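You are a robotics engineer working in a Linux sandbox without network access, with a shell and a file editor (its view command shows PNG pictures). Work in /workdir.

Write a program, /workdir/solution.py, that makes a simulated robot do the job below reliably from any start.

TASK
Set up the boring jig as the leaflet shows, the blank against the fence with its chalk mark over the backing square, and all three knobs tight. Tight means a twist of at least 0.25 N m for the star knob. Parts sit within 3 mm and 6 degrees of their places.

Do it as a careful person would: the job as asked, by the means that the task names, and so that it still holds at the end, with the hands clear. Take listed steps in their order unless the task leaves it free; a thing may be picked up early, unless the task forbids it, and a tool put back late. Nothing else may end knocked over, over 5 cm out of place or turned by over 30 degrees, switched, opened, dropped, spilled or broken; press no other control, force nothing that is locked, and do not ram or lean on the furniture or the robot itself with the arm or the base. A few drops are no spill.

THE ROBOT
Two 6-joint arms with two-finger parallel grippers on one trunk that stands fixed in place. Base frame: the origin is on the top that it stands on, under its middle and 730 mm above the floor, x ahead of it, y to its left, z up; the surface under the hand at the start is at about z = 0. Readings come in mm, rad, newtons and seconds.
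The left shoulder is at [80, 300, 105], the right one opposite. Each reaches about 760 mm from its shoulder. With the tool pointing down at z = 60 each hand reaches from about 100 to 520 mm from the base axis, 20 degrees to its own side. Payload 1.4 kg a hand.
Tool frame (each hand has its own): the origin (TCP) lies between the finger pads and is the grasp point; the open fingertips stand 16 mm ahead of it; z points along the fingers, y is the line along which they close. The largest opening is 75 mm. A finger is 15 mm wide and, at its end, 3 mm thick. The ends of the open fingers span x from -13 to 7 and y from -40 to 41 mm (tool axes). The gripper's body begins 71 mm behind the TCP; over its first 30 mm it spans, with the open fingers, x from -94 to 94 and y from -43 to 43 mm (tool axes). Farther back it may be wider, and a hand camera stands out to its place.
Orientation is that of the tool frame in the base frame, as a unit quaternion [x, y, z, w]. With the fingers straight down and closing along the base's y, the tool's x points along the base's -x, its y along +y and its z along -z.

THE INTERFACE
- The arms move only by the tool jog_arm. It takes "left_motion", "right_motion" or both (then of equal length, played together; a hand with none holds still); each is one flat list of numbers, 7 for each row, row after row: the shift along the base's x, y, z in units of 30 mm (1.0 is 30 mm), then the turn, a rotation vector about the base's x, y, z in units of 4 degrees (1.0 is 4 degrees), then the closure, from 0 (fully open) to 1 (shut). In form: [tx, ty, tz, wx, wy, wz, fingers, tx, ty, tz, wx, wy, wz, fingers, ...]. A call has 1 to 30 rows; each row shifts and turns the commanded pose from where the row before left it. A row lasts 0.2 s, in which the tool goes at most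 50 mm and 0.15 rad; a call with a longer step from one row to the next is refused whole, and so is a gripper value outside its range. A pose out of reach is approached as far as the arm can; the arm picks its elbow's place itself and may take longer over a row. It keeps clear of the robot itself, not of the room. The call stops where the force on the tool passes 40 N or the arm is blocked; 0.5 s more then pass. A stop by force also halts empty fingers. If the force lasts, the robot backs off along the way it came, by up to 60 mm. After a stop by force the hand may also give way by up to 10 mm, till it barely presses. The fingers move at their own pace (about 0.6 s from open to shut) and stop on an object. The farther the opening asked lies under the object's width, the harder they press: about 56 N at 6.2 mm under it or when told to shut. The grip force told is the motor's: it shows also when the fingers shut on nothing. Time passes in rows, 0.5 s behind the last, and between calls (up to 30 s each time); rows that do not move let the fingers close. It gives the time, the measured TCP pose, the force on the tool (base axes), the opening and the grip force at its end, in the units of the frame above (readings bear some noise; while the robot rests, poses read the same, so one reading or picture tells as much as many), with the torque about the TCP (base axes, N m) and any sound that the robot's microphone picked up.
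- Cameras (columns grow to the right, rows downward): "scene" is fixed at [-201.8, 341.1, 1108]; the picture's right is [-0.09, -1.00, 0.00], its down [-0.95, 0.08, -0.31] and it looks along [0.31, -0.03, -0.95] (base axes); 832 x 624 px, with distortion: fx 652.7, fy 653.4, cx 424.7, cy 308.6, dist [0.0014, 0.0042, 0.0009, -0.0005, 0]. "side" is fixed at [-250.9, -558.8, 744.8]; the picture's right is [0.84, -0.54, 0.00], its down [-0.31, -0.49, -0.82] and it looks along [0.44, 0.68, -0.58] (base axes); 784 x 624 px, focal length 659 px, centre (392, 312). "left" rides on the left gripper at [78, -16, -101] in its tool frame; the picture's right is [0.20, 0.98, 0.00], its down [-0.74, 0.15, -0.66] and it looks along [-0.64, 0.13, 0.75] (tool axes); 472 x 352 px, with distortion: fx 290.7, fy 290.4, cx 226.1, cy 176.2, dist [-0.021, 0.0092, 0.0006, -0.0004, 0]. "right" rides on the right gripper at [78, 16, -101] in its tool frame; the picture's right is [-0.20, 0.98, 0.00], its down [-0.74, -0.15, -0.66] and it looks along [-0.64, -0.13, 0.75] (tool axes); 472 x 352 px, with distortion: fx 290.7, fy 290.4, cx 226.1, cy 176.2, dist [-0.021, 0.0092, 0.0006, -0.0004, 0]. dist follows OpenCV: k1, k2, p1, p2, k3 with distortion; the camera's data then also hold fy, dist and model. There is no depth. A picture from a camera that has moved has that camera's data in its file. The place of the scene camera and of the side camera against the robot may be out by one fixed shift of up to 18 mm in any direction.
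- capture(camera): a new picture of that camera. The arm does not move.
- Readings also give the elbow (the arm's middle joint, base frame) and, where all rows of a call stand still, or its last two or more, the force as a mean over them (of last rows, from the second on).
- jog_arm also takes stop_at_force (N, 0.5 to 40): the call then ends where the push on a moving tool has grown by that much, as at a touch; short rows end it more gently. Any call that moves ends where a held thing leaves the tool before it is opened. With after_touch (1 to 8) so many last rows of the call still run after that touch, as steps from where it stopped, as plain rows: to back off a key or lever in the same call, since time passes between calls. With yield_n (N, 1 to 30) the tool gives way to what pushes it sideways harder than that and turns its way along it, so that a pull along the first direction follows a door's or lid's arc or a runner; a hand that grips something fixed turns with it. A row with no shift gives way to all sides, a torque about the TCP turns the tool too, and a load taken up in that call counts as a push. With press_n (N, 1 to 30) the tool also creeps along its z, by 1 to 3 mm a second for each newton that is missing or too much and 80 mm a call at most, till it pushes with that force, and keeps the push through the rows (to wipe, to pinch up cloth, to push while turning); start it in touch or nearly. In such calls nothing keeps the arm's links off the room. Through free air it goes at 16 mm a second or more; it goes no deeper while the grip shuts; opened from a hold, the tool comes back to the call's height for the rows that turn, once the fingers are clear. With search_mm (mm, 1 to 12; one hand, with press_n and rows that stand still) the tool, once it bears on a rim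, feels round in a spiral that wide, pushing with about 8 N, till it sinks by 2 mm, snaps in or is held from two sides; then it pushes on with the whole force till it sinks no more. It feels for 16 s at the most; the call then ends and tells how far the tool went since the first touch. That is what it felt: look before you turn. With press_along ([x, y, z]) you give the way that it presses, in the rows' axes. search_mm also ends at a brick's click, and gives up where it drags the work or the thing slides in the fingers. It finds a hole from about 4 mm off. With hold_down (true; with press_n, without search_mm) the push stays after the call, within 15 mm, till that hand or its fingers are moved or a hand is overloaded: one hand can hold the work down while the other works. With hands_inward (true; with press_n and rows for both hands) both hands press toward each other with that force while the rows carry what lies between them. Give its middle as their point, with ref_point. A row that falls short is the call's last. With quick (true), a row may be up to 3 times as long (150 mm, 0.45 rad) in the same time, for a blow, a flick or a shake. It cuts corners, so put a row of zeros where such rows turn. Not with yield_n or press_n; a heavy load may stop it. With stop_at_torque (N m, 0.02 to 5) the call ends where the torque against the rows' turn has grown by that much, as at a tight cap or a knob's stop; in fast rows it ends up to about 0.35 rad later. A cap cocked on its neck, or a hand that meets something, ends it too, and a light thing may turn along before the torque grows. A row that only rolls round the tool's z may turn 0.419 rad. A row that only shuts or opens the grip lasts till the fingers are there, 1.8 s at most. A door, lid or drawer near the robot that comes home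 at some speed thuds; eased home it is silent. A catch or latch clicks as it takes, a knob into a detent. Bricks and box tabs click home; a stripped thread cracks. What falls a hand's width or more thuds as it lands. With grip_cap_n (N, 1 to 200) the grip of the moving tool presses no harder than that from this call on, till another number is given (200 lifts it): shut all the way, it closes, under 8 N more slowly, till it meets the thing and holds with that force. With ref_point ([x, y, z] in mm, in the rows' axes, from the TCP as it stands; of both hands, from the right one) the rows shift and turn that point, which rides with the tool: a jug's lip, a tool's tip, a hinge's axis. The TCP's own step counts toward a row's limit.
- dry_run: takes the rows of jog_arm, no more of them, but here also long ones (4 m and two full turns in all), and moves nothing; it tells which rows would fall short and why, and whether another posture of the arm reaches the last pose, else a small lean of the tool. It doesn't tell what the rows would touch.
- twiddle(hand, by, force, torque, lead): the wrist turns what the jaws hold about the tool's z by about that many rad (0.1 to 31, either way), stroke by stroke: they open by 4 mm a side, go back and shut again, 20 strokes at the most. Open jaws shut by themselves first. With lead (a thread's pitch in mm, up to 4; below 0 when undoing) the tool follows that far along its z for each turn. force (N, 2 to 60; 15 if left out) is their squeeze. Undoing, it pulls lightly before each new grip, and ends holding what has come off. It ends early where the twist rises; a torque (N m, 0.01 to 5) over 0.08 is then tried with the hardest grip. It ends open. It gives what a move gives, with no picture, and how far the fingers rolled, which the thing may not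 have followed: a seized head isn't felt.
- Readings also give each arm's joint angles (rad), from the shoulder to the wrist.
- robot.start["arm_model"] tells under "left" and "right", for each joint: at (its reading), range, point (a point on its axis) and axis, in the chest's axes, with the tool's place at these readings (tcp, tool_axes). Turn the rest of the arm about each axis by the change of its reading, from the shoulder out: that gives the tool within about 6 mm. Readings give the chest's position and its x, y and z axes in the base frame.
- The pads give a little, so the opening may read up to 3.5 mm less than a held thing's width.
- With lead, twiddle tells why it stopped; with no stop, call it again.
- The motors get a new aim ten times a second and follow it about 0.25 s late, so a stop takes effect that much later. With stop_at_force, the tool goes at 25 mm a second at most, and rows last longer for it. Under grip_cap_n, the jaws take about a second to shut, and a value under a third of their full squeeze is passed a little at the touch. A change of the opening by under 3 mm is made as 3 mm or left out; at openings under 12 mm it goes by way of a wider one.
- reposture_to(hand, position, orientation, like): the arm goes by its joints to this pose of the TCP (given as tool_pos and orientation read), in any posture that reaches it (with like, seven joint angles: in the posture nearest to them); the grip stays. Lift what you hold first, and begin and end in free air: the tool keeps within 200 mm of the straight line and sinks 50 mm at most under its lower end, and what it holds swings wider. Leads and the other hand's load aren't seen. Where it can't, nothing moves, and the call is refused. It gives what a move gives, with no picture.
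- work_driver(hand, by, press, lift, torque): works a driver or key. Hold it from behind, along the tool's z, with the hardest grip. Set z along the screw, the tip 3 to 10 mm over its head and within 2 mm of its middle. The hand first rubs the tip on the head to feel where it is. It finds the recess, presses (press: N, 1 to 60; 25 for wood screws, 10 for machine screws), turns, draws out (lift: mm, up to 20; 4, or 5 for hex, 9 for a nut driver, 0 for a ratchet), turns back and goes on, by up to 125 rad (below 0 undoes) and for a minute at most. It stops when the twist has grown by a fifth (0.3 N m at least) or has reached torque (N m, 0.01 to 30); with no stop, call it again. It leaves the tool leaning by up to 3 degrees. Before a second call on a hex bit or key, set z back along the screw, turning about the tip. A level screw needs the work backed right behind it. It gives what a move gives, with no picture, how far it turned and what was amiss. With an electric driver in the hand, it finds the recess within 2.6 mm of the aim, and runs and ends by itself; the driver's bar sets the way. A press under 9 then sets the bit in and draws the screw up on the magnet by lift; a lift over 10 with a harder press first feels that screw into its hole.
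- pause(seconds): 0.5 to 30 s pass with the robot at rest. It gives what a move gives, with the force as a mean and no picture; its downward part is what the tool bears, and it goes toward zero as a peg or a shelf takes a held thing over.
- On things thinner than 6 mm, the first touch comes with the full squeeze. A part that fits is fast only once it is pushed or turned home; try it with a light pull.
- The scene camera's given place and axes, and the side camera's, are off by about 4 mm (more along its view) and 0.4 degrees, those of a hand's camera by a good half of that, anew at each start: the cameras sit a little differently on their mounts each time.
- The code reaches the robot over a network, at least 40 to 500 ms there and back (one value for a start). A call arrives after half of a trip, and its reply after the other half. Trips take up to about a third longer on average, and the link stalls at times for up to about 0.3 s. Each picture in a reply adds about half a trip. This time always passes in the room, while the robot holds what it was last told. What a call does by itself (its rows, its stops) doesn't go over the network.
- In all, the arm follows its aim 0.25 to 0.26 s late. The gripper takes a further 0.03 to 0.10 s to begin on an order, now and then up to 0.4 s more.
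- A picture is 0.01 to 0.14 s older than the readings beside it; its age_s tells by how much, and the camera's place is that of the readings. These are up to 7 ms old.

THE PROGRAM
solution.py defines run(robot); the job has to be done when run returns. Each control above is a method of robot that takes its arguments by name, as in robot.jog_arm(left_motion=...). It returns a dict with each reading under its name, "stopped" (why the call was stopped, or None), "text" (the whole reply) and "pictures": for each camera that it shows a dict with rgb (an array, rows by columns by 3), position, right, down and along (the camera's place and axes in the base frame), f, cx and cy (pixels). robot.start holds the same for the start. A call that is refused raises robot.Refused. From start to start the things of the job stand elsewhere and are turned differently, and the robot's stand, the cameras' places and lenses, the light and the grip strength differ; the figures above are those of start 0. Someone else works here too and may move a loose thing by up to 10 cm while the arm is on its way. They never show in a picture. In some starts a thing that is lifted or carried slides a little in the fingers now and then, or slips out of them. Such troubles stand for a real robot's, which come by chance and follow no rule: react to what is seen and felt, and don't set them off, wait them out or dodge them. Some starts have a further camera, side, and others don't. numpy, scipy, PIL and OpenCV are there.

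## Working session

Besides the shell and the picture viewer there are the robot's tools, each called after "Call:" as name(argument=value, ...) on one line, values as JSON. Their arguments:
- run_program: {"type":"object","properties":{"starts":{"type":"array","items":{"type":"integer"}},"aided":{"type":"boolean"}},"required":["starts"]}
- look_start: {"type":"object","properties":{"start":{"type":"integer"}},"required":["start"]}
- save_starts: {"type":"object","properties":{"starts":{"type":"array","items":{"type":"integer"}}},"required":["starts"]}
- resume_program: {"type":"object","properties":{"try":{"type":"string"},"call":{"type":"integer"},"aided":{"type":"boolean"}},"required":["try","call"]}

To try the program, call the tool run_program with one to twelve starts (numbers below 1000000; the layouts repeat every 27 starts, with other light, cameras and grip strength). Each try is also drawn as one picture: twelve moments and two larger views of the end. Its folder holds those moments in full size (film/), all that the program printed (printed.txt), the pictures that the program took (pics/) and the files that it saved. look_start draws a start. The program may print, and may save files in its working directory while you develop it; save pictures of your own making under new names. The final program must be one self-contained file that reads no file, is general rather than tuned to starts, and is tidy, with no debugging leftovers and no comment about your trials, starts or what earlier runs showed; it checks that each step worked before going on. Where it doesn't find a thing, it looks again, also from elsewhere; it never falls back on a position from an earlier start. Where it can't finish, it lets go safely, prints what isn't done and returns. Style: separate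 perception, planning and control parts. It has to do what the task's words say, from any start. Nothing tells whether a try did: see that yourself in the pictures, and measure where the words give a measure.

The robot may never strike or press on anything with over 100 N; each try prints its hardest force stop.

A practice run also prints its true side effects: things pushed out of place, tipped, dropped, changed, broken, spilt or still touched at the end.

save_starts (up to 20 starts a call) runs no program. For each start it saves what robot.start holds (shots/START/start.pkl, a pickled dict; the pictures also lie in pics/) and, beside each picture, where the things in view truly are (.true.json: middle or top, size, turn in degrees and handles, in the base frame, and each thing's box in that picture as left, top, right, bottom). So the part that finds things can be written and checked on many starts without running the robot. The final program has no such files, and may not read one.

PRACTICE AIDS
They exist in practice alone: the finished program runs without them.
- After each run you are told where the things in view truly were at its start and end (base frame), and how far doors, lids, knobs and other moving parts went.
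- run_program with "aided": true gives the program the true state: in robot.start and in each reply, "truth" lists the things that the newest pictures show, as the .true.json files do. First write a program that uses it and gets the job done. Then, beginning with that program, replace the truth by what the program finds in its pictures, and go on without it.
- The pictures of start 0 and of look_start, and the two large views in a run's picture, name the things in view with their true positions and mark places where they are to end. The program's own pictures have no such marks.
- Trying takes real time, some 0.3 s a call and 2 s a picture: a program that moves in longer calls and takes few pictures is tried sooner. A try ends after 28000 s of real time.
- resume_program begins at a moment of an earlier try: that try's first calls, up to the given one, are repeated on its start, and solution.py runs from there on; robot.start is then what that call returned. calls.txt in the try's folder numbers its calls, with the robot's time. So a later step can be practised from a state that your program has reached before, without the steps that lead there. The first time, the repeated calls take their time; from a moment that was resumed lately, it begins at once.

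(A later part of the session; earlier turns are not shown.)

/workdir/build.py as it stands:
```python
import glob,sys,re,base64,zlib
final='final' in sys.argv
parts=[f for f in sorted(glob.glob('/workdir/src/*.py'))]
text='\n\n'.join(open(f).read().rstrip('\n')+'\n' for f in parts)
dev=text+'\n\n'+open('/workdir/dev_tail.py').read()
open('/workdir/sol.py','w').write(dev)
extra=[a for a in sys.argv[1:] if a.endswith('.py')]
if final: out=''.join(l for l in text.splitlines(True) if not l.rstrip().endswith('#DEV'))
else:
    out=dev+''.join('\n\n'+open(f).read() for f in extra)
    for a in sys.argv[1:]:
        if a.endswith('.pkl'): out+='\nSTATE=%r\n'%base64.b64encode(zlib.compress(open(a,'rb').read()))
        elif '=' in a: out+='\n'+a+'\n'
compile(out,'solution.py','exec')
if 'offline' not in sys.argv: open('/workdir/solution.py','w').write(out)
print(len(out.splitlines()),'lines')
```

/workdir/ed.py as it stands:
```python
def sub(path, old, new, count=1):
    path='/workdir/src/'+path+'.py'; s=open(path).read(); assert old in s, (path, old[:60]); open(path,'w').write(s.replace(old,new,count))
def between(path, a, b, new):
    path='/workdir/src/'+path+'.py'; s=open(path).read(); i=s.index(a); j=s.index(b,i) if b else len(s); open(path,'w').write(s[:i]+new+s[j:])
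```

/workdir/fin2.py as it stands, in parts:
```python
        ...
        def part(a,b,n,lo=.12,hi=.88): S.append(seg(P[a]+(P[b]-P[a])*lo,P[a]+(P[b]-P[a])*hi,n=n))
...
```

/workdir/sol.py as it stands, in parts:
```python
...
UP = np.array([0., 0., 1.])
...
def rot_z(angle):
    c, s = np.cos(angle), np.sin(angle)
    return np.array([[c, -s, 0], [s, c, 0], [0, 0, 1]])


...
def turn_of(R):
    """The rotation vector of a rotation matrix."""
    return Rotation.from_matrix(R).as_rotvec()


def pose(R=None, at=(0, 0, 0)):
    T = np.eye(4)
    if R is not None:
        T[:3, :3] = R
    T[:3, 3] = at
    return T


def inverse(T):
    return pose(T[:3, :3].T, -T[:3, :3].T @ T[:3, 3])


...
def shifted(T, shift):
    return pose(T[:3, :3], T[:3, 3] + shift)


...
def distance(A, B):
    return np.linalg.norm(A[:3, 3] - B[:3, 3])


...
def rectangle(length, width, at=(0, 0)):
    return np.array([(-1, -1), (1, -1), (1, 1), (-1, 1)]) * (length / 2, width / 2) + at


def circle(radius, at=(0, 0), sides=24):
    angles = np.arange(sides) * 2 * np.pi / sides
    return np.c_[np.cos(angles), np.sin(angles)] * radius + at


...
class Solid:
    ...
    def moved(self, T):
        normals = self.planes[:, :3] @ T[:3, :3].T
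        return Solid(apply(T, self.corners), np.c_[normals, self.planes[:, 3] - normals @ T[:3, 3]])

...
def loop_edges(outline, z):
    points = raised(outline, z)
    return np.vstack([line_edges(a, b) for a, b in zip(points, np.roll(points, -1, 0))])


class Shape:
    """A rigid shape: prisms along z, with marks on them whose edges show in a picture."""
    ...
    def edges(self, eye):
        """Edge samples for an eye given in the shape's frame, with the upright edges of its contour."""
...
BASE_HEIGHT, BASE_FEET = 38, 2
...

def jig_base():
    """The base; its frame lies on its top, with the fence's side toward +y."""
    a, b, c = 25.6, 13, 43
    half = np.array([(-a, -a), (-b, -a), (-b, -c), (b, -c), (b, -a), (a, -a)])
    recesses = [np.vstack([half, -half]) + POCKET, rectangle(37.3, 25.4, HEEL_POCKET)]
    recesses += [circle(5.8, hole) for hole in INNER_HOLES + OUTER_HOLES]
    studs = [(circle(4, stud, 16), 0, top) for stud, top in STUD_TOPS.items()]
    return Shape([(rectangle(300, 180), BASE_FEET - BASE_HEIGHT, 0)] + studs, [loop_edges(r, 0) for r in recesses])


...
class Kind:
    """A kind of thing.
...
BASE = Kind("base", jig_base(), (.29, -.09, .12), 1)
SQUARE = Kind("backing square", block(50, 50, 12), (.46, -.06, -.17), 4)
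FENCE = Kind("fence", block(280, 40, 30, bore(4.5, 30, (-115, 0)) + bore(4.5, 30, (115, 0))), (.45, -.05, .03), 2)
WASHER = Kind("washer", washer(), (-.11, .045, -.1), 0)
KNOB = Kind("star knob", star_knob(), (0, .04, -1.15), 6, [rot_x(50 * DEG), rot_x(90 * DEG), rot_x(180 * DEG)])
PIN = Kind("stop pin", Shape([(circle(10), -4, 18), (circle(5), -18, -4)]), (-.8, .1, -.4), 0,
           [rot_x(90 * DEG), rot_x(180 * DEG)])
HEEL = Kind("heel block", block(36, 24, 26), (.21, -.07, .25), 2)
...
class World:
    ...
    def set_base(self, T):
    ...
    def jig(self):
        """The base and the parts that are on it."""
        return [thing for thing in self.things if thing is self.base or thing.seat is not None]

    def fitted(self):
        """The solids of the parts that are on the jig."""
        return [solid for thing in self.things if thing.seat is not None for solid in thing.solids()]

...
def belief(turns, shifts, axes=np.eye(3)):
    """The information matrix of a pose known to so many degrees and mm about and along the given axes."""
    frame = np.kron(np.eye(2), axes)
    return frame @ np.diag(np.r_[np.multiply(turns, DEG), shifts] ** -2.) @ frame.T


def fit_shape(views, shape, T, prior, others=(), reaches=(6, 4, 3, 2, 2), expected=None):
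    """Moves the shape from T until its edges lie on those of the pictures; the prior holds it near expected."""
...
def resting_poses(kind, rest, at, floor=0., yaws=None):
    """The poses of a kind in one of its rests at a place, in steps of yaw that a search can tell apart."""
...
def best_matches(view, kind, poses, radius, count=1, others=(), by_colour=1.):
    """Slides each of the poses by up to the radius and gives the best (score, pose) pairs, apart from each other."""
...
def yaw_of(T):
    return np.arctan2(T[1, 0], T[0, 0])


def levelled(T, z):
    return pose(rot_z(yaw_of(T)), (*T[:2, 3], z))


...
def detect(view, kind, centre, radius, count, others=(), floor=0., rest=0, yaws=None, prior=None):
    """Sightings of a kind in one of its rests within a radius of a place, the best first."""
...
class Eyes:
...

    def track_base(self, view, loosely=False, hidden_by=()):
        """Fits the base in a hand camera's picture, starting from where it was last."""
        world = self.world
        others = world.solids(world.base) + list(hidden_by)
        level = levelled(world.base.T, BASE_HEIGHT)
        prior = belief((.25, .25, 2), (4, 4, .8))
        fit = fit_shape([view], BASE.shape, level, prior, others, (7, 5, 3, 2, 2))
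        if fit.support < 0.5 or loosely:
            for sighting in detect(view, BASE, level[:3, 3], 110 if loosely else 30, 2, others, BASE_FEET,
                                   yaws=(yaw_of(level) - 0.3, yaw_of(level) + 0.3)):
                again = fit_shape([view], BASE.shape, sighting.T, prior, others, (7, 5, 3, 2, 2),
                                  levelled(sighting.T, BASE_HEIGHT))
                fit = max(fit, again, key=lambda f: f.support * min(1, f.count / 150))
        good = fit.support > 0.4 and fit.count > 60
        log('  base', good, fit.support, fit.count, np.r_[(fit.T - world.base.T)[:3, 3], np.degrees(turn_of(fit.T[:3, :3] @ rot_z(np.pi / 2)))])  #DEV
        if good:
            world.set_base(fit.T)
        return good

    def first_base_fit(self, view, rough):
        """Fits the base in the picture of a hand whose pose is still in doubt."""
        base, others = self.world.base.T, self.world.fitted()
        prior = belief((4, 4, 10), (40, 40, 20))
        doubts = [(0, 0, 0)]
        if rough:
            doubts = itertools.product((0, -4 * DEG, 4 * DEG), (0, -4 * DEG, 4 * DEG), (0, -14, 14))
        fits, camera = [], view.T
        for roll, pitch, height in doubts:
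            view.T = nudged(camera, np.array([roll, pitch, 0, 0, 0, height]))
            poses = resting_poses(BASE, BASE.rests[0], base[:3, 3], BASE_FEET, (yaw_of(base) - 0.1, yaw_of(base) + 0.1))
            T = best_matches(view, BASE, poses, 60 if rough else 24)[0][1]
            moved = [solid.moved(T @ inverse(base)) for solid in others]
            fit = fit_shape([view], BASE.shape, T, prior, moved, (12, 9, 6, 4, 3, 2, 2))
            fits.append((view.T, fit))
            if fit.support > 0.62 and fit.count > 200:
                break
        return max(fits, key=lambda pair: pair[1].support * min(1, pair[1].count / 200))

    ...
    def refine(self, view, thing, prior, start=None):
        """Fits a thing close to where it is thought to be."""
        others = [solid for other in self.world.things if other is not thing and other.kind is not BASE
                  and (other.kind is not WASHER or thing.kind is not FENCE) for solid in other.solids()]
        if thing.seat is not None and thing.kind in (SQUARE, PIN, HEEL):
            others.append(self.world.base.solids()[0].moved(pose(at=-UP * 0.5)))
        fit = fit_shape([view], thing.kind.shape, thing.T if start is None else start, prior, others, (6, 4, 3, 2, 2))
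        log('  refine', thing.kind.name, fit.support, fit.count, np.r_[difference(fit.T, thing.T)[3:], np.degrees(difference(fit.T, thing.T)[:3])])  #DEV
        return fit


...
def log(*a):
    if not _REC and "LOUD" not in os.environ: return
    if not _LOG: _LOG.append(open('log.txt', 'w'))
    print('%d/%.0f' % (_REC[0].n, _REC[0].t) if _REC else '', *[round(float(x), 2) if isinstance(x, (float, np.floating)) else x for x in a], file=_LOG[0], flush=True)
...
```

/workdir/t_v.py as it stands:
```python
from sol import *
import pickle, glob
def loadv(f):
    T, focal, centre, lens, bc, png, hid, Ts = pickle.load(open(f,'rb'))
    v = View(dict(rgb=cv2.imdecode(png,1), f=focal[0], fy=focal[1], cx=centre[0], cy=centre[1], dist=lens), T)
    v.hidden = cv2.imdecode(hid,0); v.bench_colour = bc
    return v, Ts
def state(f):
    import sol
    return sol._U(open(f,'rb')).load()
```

View /workdir/v/a.png

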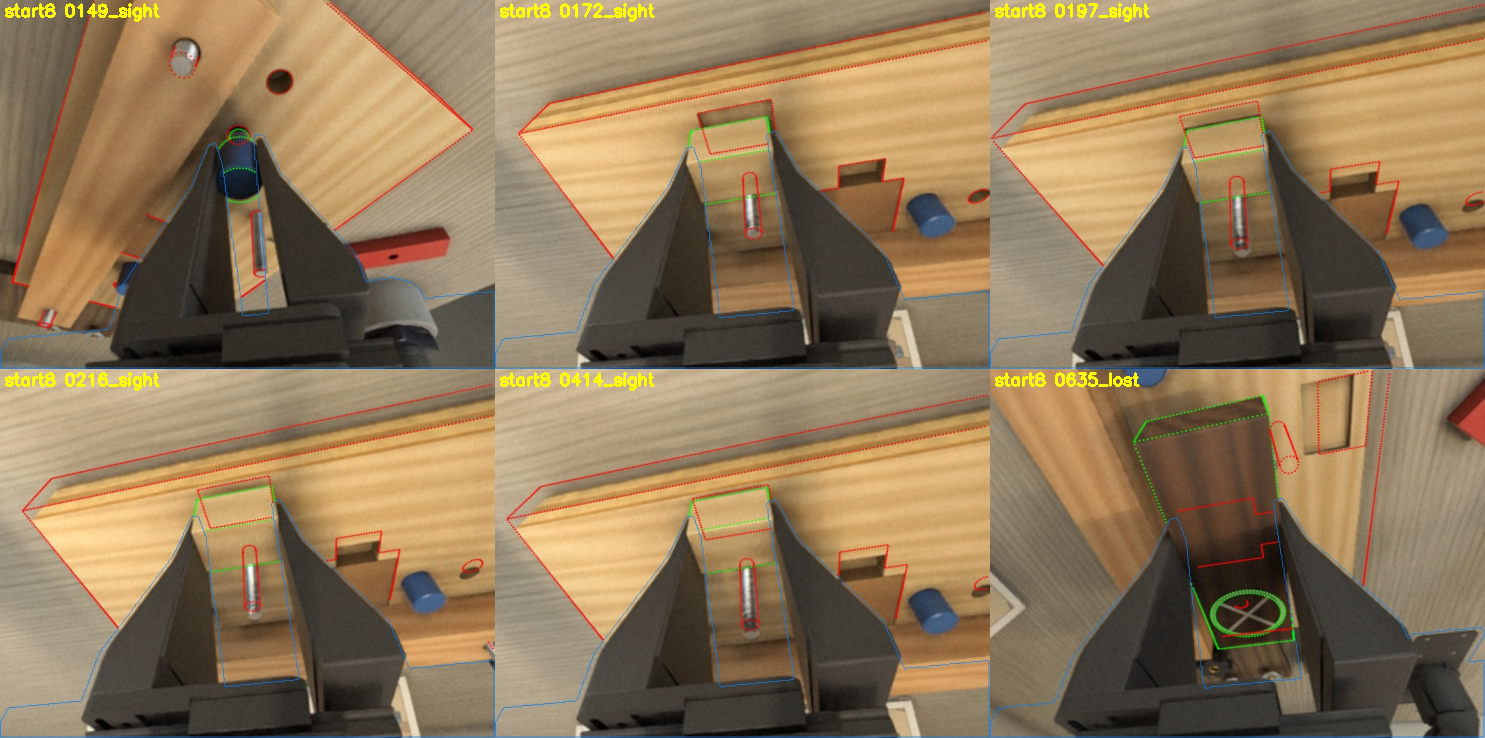

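```bash
cd /workdir; cat > e2.py <<'E'
from ed import *
sub('3_things','''def jig_base():
    """The base; its frame lies on its top, with the fence's side toward +y."""''','''def jig_base(outline=True):
    """The base, or only its studs and recesses; its frame lies on its top, with the fence's side toward +y."""''')
sub('3_things','''    return Shape([(rectangle(300, 180), BASE_FEET - BASE_HEIGHT, 0)] + studs, [loop_edges(r, 0) for r in recesses])
''','''    slab = [(rectangle(300, 180), BASE_FEET - BASE_HEIGHT, 0)] if outline else []
    return Shape(slab + studs, [loop_edges(r, 0) for r in recesses])
''')
sub('3_things','''SQUARE = Kind(''','''BASE_DETAILS = jig_base(outline=False)
SQUARE = Kind(''')
between('7_eyes','    def track_base(','    def first_base_fit','''    def blockers(self, thing):
        """The solids that may hide a thing's edges; the base hides what is sunk into it."""
        solids = [solid for other in self.world.things if other is not thing and other.kind is not BASE
                  and (other.kind is not WASHER or thing.kind is not FENCE) for solid in other.solids()]
        if thing.seat is not None and thing.kind in (SQUARE, PIN, HEEL):
            solids.append(self.world.base.solids()[0].moved(pose(at=-UP * 0.5)))
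        return solids

    def jig_support(self, view, fit, hidden_by):
        """How well a picture bears out a fit of the base; small details count as much as its long edges."""
        world, move = self.world, fit.T @ inverse(self.world.base.T)
        parts = [(fit, 80)]
        for thing in world.jig():
            others = [solid.moved(move) for solid in self.blockers(thing)] + hidden_by
            shape, play = (BASE_DETAILS, 0.1) if thing is world.base else (thing.kind.shape, 0.3)
            if thing.kind not in (KNOB, WASHER):
                parts.append((fit_shape([view], shape, move @ thing.T, belief((.02,) * 3, (play,) * 3), others, (2, 2)),
                              120 if thing is world.base else 30))
        weights = [min(part.count, most) for part, most in parts]
        return np.dot([part.support for part, _ in parts], weights) / max(sum(weights), 120)

    def track_base(self, view, loosely=False, hidden_by=()):
        """Fits the base in a hand camera's picture; it stays near where it was unless another place is clearly better."""
        world, hidden_by = self.world, list(hidden_by)
        level = levelled(world.base.T, BASE_HEIGHT)

        def fitted_from(start):
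            others = [solid.moved(start @ inverse(level)) for solid in world.fitted()]
            others += world.solids(*world.jig()) + hidden_by
            fit = fit_shape([view], BASE.shape, start, belief((.4, .4, 2), (4, 4, 1.2)), others, (7, 5, 3, 2, 2),
                            levelled(start, BASE_HEIGHT))
            return self.jig_support(view, fit, hidden_by), fit

        support, fit = fitted_from(level)
        log('  base', support, fit.support, fit.count, np.r_[(fit.T - world.base.T)[:3, 3], np.degrees(turn_of(fit.T[:3, :3] @ rot_z(np.pi / 2)))])  #DEV
        if support < 0.55 or loosely:
            starts = [shifted(level, (*shift, 0)) for shift in circle(7, sides=6)]
            starts += [sighting.T for sighting in detect(
                view, BASE, level[:3, 3], 110 if loosely else 30, 3, hidden_by, BASE_FEET,
                yaws=(yaw_of(level) - 0.3, yaw_of(level) + 0.3))]
            other = max(map(fitted_from, starts), key=lambda option: option[0])
            if other[0] > support + 0.06:
                support, fit = other
                log('  or base', support, fit.support, fit.count, np.r_[(fit.T - world.base.T)[:3, 3], np.degrees(turn_of(fit.T[:3, :3] @ rot_z(np.pi / 2)))])  #DEV
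        self.last = support  #DEV
        if support > 0.36:
            world.set_base(fit.T)
        return support > 0.36

''')
between('7_eyes','        others = [solid for other in self.world.things if other is not thing and other.kind is not BASE\n                  and (other.kind is not WASHER or thing.kind is not FENCE) for solid in other.solids()]\n        if thing.seat is not None and thing.kind in (SQUARE, PIN, HEEL):\n            others.append','        log(\'  refine','''        fit = fit_shape([view], thing.kind.shape, thing.T if start is None else start, prior, self.blockers(thing))
''')
E
python3 e2.py; python3 build.py offline; cat > t_tb.py <<'E'
from t_v import *
import sys,time,os
np.set_printoptions(precision=1)
for run in sys.argv[1:]:
    states=sorted(glob.glob('runs/%s/state_*.pkl'%run))
    last=None
    for f in sorted(glob.glob('runs/%s/v_*_sight.pkl'%run)+glob.glob('runs/%s/v_*_lost.pkl'%run)):
        n=int(f.split('v_')[1][:4]); st=[s for s in states if int(s[-8:-4])<=n][-1]
        d=state(st); h=d['hands']; 
        if 'plan' not in d or not d['plan'].step.touch: continue
        plan=d['plan']; v,Ts=loadv(f); key=plan.step.name
        if key==last and np.random.rand()<.6: continue
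        last=key
        load=[s.moved(Ts[0]) for s in plan.step.kind.shape.solids]; ref=Ts[1]; out=[]; t=time.time()
        for sh in ((0,0),(-7,0),(7,0),(0,7),(12,-12),(50,40)):
            h.world.set_base(shifted(ref,(*sh,0)))
            ok=any(h.eyes.track_base(v,l,load) for l in (False,True))
            e=(h.world.base.T-ref)[:3,3]; out.append('%.2f%s'%(h.eyes.last,'' if np.abs(e[:2]).max()<1.2 and ok else str(e[:2])+('' if ok else 'X')))
        print(run[4:],n,key,' '.join(out),flush=True)
E
(python3 t_tb.py 022_start8 022_start3 022_start11 > o1.txt 2>&1 &  python3 t_tb.py 022_start24 022_start12 022_start9 022_start1 > o2.txt 2>&1; wait); cat o1.txt o2.txt | cut -c1-150
```

```text
2355 lines
start8 57 backing square 0.78 0.78 0.78 0.78 0.78 0.78
start8 84 fence 0.72 0.72 0.72 0.72 0.72 0.72
start8 87 fence 0.72 0.72 0.72 0.72 0.71 0.11[50. 40.]X
start8 112 left stop pin 0.65 0.65 0.65 0.65 0.65 0.65
start8 143 right stop pin 0.60 0.60 0.60 0.60 0.60 0.18[50. 40.]X
start8 149 right stop pin 0.54 0.54 0.54 0.52 0.17[ 12. -12.]X 0.18[50. 40.]X
start8 172 heel block 0.54 0.54 0.54 0.55 0.53 0.36[-6.5 -0.1]
start8 177 heel block 0.53 0.53 0.53 0.43[-2.9 -0.4] 0.54 0.21[50. 40.]X
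start8 221 heel block 0.51[8.6 0.4] 0.37 0.51[8.6 0.4] 0.44[5.3 0.1] 0.29[ 12. -12.]X 0.21[50. 40.]X
start8 312 heel block 0.48[ 8.8 -0.1] 0.33[-7.  0.]X 0.48[ 8.8 -0.1] 0.48[ 5.5 -0.2] 0.29[ 12. -12.]X 0.23[50. 40.]X
start8 436 heel block 0.54[7.2 0.3] 0.33[-7.  0.]X 0.54[7.2 0.3] 0.45[4.6 0.3] 0.37[ 7.8 -3. ] 0.25[50. 40.]X
start8 517 heel block 0.53[7.9 0.2] 0.34[-7.  0.]X 0.53[7.9 0.2] 0.43[4.8 0.1] 0.30[ 12. -12.]X 0.19[50. 40.]X
start8 522 heel block 0.52[8.3 0.2] 0.36[-7.  0.]X 0.52[8.3 0.2] 0.44[5.3 0.2] 0.30[ 12. -12.]X 0.22[50. 40.]X
start8 539 heel block 0.50[ 7.9 -0.1] 0.31[-7.  0.]X 0.50[ 7.9 -0.1] 0.39[5.7 0.1] 0.36[ 12. -12.]X 0.20[50. 40.]X
start8 544 heel block 0.52[8.4 0.3] 0.36[-7.  0.]X 0.52[8.4 0.3] 0.46[5.2 0.1] 0.31[ 12. -12.]X 0.20[50. 40.]X
start8 635 blank 0.67[ 8.6 -0.7] 0.28[-7.  0.]X 0.67[ 8.6 -0.7] 0.38[8.9 6.8] 0.42[  9.1 -12.3] 0.18[50. 40.]X
start8 722 clamp bar 0.65 0.65 0.65 0.37[-3. -0.] 0.12[ 12. -12.]X 0.21[50. 40.]X
start8 750 clamp star knob 0.65 0.65 0.65 0.40 0.10[ 12. -12.]X 0.29[50. 40.]X
start8 755 clamp star knob 0.64 0.64 0.64 0.44 0.12[ 12. -12.]X 0.10[50. 40.]X
start3 33 backing square 0.74 0.74 0.74 0.74 0.32[ 12. -12.]X 0.74
start3 58 fence 0.55 0.55 0.55 0.55 0.35[ 12. -12.]X 0.23[50. 40.]X
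start3 88 left stop pin 0.64 0.64 0.64 0.64 0.15[ 12. -12.]X 0.14[50. 40.]X
start3 94 left stop pin 0.63 0.63 0.63 0.62 0.15[ 12. -12.]X 0.14[50. 40.]X
start3 129 right stop pin 0.58 0.58 0.58 0.58 0.09[ 12. -12.]X 0.13[50. 40.]X
start3 157 heel block 0.58 0.58 0.58 0.58 0.20[ 12. -12.]X 0.58
start3 201 blank 0.51 0.51 0.51 0.58[ 2.2 -1.1] 0.35[ 12. -12.]X 0.25[50. 40.]X
start3 237 clamp bar 0.54 0.54 0.54 0.54 0.31[ 12. -12.]X 0.54
start3 315 clamp star knob 0.62 0.62 0.62 0.60 0.16[ 12. -12.]X 0.18[50. 40.]X
start3 337 clamp star knob 0.63 0.63 0.63 0.61 0.22[ 12. -12.]X 0.23[50. 40.]X
start3 360 clamp star knob 0.62 0.62 0.62 0.61 0.17[ 12. -12.]X 0.14[50. 40.]X
start3 385 clamp star knob 0.64 0.64 0.64 0.63 0.23[ 12. -12.]X 0.11[50. 40.]X
start11 73 fence 0.60 0.60 0.60 0.60 0.25[ 12. -12.]X 0.25[50. 40.]X
start11 99 left stop pin 0.67 0.67 0.67 0.67 0.10[ 12. -12.]X 0.10[50. 40.]X
start11 148 heel block 0.59 0.59 0.59 0.54 0.11[ 12. -12.]X 0.08[50. 40.]X
start11 153 heel block 0.62 0.62 0.62 0.62 0.13[ 12. -12.]X 0.16[50. 40.]X
start11 173 heel block 0.60 0.60 0.60 0.27[0. 7.]X 0.12[ 12. -12.]X 0.15[50. 40.]X
start11 195 blank 0.60[ 8.1 -2.4] 0.18[-7.  0.]X 0.60[ 8.1 -2.4] 0.33[0. 7.]X 0.37[ 8.1 -6.2] 0.10[50. 40.]X
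start11 215 blank 0.60[ 9.  -2.3] 0.22[-7.  0.]X 0.60[ 9.  -2.3] 0.29[0. 7.]X 0.47[ 10.4 -26.9] 0.11[50. 40.]X
start11 281 clamp star knob 0.52 0.52 0.52 0.27[0. 7.]X 0.22[ 12. -12.]X 0.19[50. 40.]X
start11 286 clamp star knob 0.53 0.53 0.53 0.53 0.53 0.53
start24 34 backing square 0.77 0.77 0.77 0.77 0.27[ 12. -12.]X 0.77
start24 60 fence 0.62 0.62 0.62 0.62 0.28[ 12. -12.]X 0.24[50. 40.]X
start24 87 left washer 0.69 0.69 0.69 0.69 0.33[ 12. -12.]X 0.68
start24 113 right washer 0.66 0.66 0.66 0.66 0.63 0.66
start24 136 left star knob 0.73 0.73 0.73 0.73 0.73 0.73
start24 181 left star knob 0.72 0.72 0.72 0.72 0.72 0.72
start24 205 left star knob 0.71 0.71 0.71 0.71 0.71 0.71
start24 262 left star knob 0.71 0.71 0.71 0.71 0.71 0.70
start24 422 right star knob 0.71 0.71 0.71 0.71 0.71 0.71
start12 41 backing square 0.78 0.78 0.78 0.78 0.63 0.15[50. 40.]X
start12 66 fence 0.76 0.76 0.76 0.76 0.76 0.76
start12 97 left washer 0.63 0.63 0.63 0.63 0.55[0.1 1.4] 0.63
start12 123 right washer 0.65 0.65 0.65 0.65 0.34[ 12. -12.]X 0.65
start12 128 right washer 0.64 0.64 0.64 0.64 0.33[ 12. -12.]X 0.64
start12 151 left star knob 0.65 0.65 0.65 0.65 0.13[ 12. -12.]X 0.16[50. 40.]X
start12 178 left star knob 0.71 0.71 0.71 0.71 0.13[ 12. -12.]X 0.18[50. 40.]X
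start12 203 left star knob 0.70 0.70 0.70 0.70 0.14[ 12. -12.]X 0.15[50. 40.]X
start12 222 left star knob 0.67 0.67 0.67 0.67 0.12[ 12. -12.]X 0.16[50. 40.]X
start12 276 left star knob 0.75 0.75 0.75 0.75 0.11[ 12. -12.]X 0.17[50. 40.]X
start12 292 left star knob 0.68 0.68 0.68 0.68 0.13[ 12. -12.]X 0.18[50. 40.]X
start12 319 left star knob 0.69 0.69 0.69 0.69 0.13[ 12. -12.]X 0.15[50. 40.]X
start12 338 left star knob 0.62 0.62 0.62 0.62 0.12[ 12. -12.]X 0.15[50. 40.]X
start12 343 left star knob 0.68 0.68 0.68 0.68 0.14[ 12. -12.]X 0.16[50. 40.]X
start12 412 right star knob 0.67 0.67 0.67 0.67 0.37[-1.9  3. ] 0.67
start12 418 right star knob 0.66 0.66 0.66 0.66 0.66 0.66
start12 440 right star knob 0.66 0.66 0.66 0.66 0.26[ 12. -12.]X 0.66
start9 204 fence 0.86 0.86 0.86 0.86 0.86 0.15[50. 40.]X
start9 237 left stop pin 0.70 0.70 0.70 0.70 0.70 0.70
start9 243 left stop pin 0.69 0.69 0.69 0.69 0.69 0.69
start9 267 right stop pin 0.62 0.62 0.62 0.63 0.12[ 12. -12.]X 0.07[50. 40.]X
start9 272 right stop pin 0.60 0.60 0.60 0.60 0.12[ 12. -12.]X 0.06[50. 40.]X
start9 337 blank 0.70 0.70 0.70 0.68 0.22[ 12. -12.]X 0.23[50. 40.]X
start9 339 blank 0.71 0.71 0.71 0.53 0.23[ 12. -12.]X 0.21[50. 40.]X
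start9 355 blank 0.70 0.70 0.70 0.70 0.19[ 12. -12.]X 0.25[50. 40.]X
start9 366 blank 0.63 0.63 0.63 0.63 0.35[ 12. -12.]X 0.23[50. 40.]X
start9 398 blank 0.56[-0.2 -2. ] 0.56[-0.2 -2. ] 0.55[-0.2 -2. ] 0.49 0.21[ 12. -12.]X 0.17[50. 40.]X
start9 431 clamp bar 0.70 0.70 0.70 0.33[0. 7.]X 0.13[ 12. -12.]X 0.15[50. 40.]X
start9 458 clamp star knob 0.57 0.57 0.57 0.56 0.19[ 12. -12.]X 0.15[50. 40.]X
start1 75 fence 0.84 0.84 0.84 0.84 0.84 0.18[50. 40.]X
start1 77 fence 0.83 0.83 0.83 0.83 0.83 0.13[50. 40.]X
start1 101 left washer 0.60 0.60 0.60 0.60 0.24[ 12. -12.]X 0.60
start1 106 left washer 0.61 0.61 0.61 0.64 0.55 0.61
start1 125 right washer 0.65 0.65 0.65 0.65 0.65 0.65
start1 150 left star knob 0.69 0.69 0.69 0.79 0.12[ 12. -12.]X 0.12[50. 40.]X
start1 247 right star knob 0.69 0.69 0.69 0.69 0.20[ 12. -12.]X 0.69
```

```bash
cd /workdir; cat > e3.py <<'E'
from ed import *
between('7_eyes','    def track_base(','    def first_base_fit','''    def track_base(self, view, radius=0, hidden_by=()):
        """Fits the base in a hand camera's picture; it stays where it was unless a place nearby is clearly better.

        With a radius, it is also sought that far around, which takes a picture that shows most of it.
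        """
        world, hidden_by = self.world, list(hidden_by)
        level = levelled(world.base.T, BASE_HEIGHT)

        def fitted_from(start):
            others = [solid.moved(start @ inverse(level)) for solid in world.fitted()]
            others += world.solids(*world.jig()) + hidden_by
            fit = fit_shape([view], BASE.shape, start, belief((.4, .4, 2), (4, 4, 1.2)), others, (7, 5, 3, 2, 2),
                            levelled(start, BASE_HEIGHT))
            return self.jig_support(view, fit, hidden_by), fit

        support, fit = fitted_from(level)
        log('  base', support, fit.support, fit.count, np.r_[(fit.T - world.base.T)[:3, 3], np.degrees(turn_of(fit.T[:3, :3] @ rot_z(np.pi / 2)))])  #DEV
        for spread in (radius, 6, 13, 4):
            if support > 0.55 or not spread:
                continue
            if spread == radius:
                poses = resting_poses(BASE, BASE.rests[0], level[:3, 3], BASE_FEET, (yaw_of(level) - .4, yaw_of(level) + .4))
                starts = [T for _, T in best_matches(view, BASE, poses, radius, 3, hidden_by)]
            else:
                starts = [shifted(levelled(fit.T, BASE_HEIGHT), (*shift, 0)) for shift in circle(spread, sides=8)]
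            other = max(map(fitted_from, starts), key=lambda option: option[0])
            if other[0] > support + 0.05:
                support, fit = other
                log('  or base', support, fit.support, fit.count, np.r_[(fit.T - world.base.T)[:3, 3], np.degrees(turn_of(fit.T[:3, :3] @ rot_z(np.pi / 2)))])  #DEV
        self.last = support  #DEV
        found = support > (0.33 if distance(fit.T, world.base.T) < 2.5 else 0.46)
        if found:
            world.set_base(fit.T)
        return found

''')
E
python3 e3.py; python3 build.py offline; sed -i 's/ok=any(h.eyes.track_base(v,l,load) for l in (False,True))/ok=h.eyes.track_base(v,110 if sh[0]>20 else 0,load)/; s/np.random.rand()<.6/np.random.rand()<.9/' t_tb.py
(python3 t_tb.py 022_start8 022_start3 022_start11 > o1.txt 2>&1 &  python3 t_tb.py 022_start24 022_start12 022_start9 022_start1 > o2.txt 2>&1; wait); cat o1.txt o2.txt | cut -c1-150 | grep '\['
```

```text
2362 lines
start8 84 fence 0.72 0.72 0.72 0.72 0.39[ 12. -12.]X 0.72
start8 112 left stop pin 0.65 0.65 0.64 0.65 0.60 0.22[50. 40.]X
start8 522 heel block 0.52[8.3 0.2] 0.44[-7.  0.]X 0.52[8.3 0.2] 0.51[8.3 0.2] 0.36[ 12. -12.]X 0.51[8.3 0.2]
start8 635 blank 0.67[ 8.6 -0.7] 0.67[ 8.6 -0.7] 0.67[ 8.6 -0.7] 0.67[ 8.6 -0.7] 0.67[ 8.6 -0.7] 0.24[50. 40.]X
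start8 657 blank 0.60[ 8.4 -2.3] 0.59[ 8.4 -2.3] 0.59[ 8.4 -2.3] 0.60[ 8.4 -2.3] 0.55[ 8.6 -2.5] 0.22[50. 40.]X
start8 701 blank 0.60[ 8.4 -2.2] 0.35[-7.  0.]X 0.60[ 8.4 -2.1] 0.60[ 8.4 -2.1] 0.60[ 8.4 -2.2] 0.25[50. 40.]X
start8 722 clamp bar 0.65 0.65 0.64 0.65 0.64 0.14[50. 40.]X
start8 750 clamp star knob 0.65 0.65 0.65 0.65 0.62 0.12[50. 40.]X
start3 58 fence 0.55 0.56 0.55 0.55 0.55 0.24[50. 40.]X
start3 88 left stop pin 0.64 0.64 0.65 0.64 0.64 0.24[50. 40.]X
start3 129 right stop pin 0.58 0.58 0.58 0.58 0.54 0.33[50. 40.]X
start3 157 heel block 0.58 0.58 0.57 0.58 0.58 0.13[50. 40.]X
start3 201 blank 0.58[ 2.2 -1.1] 0.58[ 2.1 -1.1] 0.58[ 2.2 -1.1] 0.58[ 2.1 -1.1] 0.59[ 1.6 -1. ] 0.25[50. 40.]X
start3 237 clamp bar 0.54 0.54 0.54 0.54 0.54 0.12[50. 40.]X
start3 315 clamp star knob 0.62 0.62 0.61 0.59 0.29[ 12. -12.]X 0.16[50. 40.]X
start11 73 fence 0.60 0.60 0.60 0.60 0.60 0.24[50. 40.]X
start11 148 heel block 0.59 0.59 0.54 0.59 0.54 0.26[50. 40.]X
start11 195 blank 0.59[ 8.1 -2.4] 0.28[-7.  0.]X 0.60[ 8.1 -2.4] 0.17[0. 7.]X 0.60[ 8.1 -2.4] 0.10[50. 40.]X
start24 34 backing square 0.77 0.77 0.77 0.77 0.77 0.15[50. 40.]X
start24 60 fence 0.62 0.61 0.61 0.61 0.62 0.24[50. 40.]X
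start24 113 right washer 0.66 0.66 0.66 0.66 0.66 0.13[50. 40.]X
start12 41 backing square 0.78 0.78 0.78 0.78 0.39[ 12. -12.]X 0.15[50. 40.]X
start12 46 backing square 0.75 0.76 0.76 0.75 0.76 0.22[50. 40.]X
start9 204 fence 0.86 0.86 0.86 0.86 0.45[ 12. -12.]X 0.15[50. 40.]X
start9 206 fence 0.84 0.84 0.84 0.84 0.41[ 12. -12.]X 0.19[50. 40.]X
start9 267 right stop pin 0.62 0.63 0.62 0.62 0.62 0.07[50. 40.]X
start9 337 blank 0.70 0.70 0.69 0.70 0.57 0.22[50. 40.]X
start9 431 clamp bar 0.70 0.70 0.70 0.70 0.20[ 12. -12.]X 0.15[50. 40.]X
start9 458 clamp star knob 0.57 0.56 0.57 0.56 0.55 0.15[50. 40.]X
start9 464 clamp star knob 0.59 0.59 0.59 0.60 0.60 0.15[50. 40.]X
start1 75 fence 0.84 0.84 0.85 0.84 0.44[ 12. -12.]X 0.18[50. 40.]X
start1 101 left washer 0.60 0.60 0.59 0.60 0.60 0.09[50. 40.]X
```

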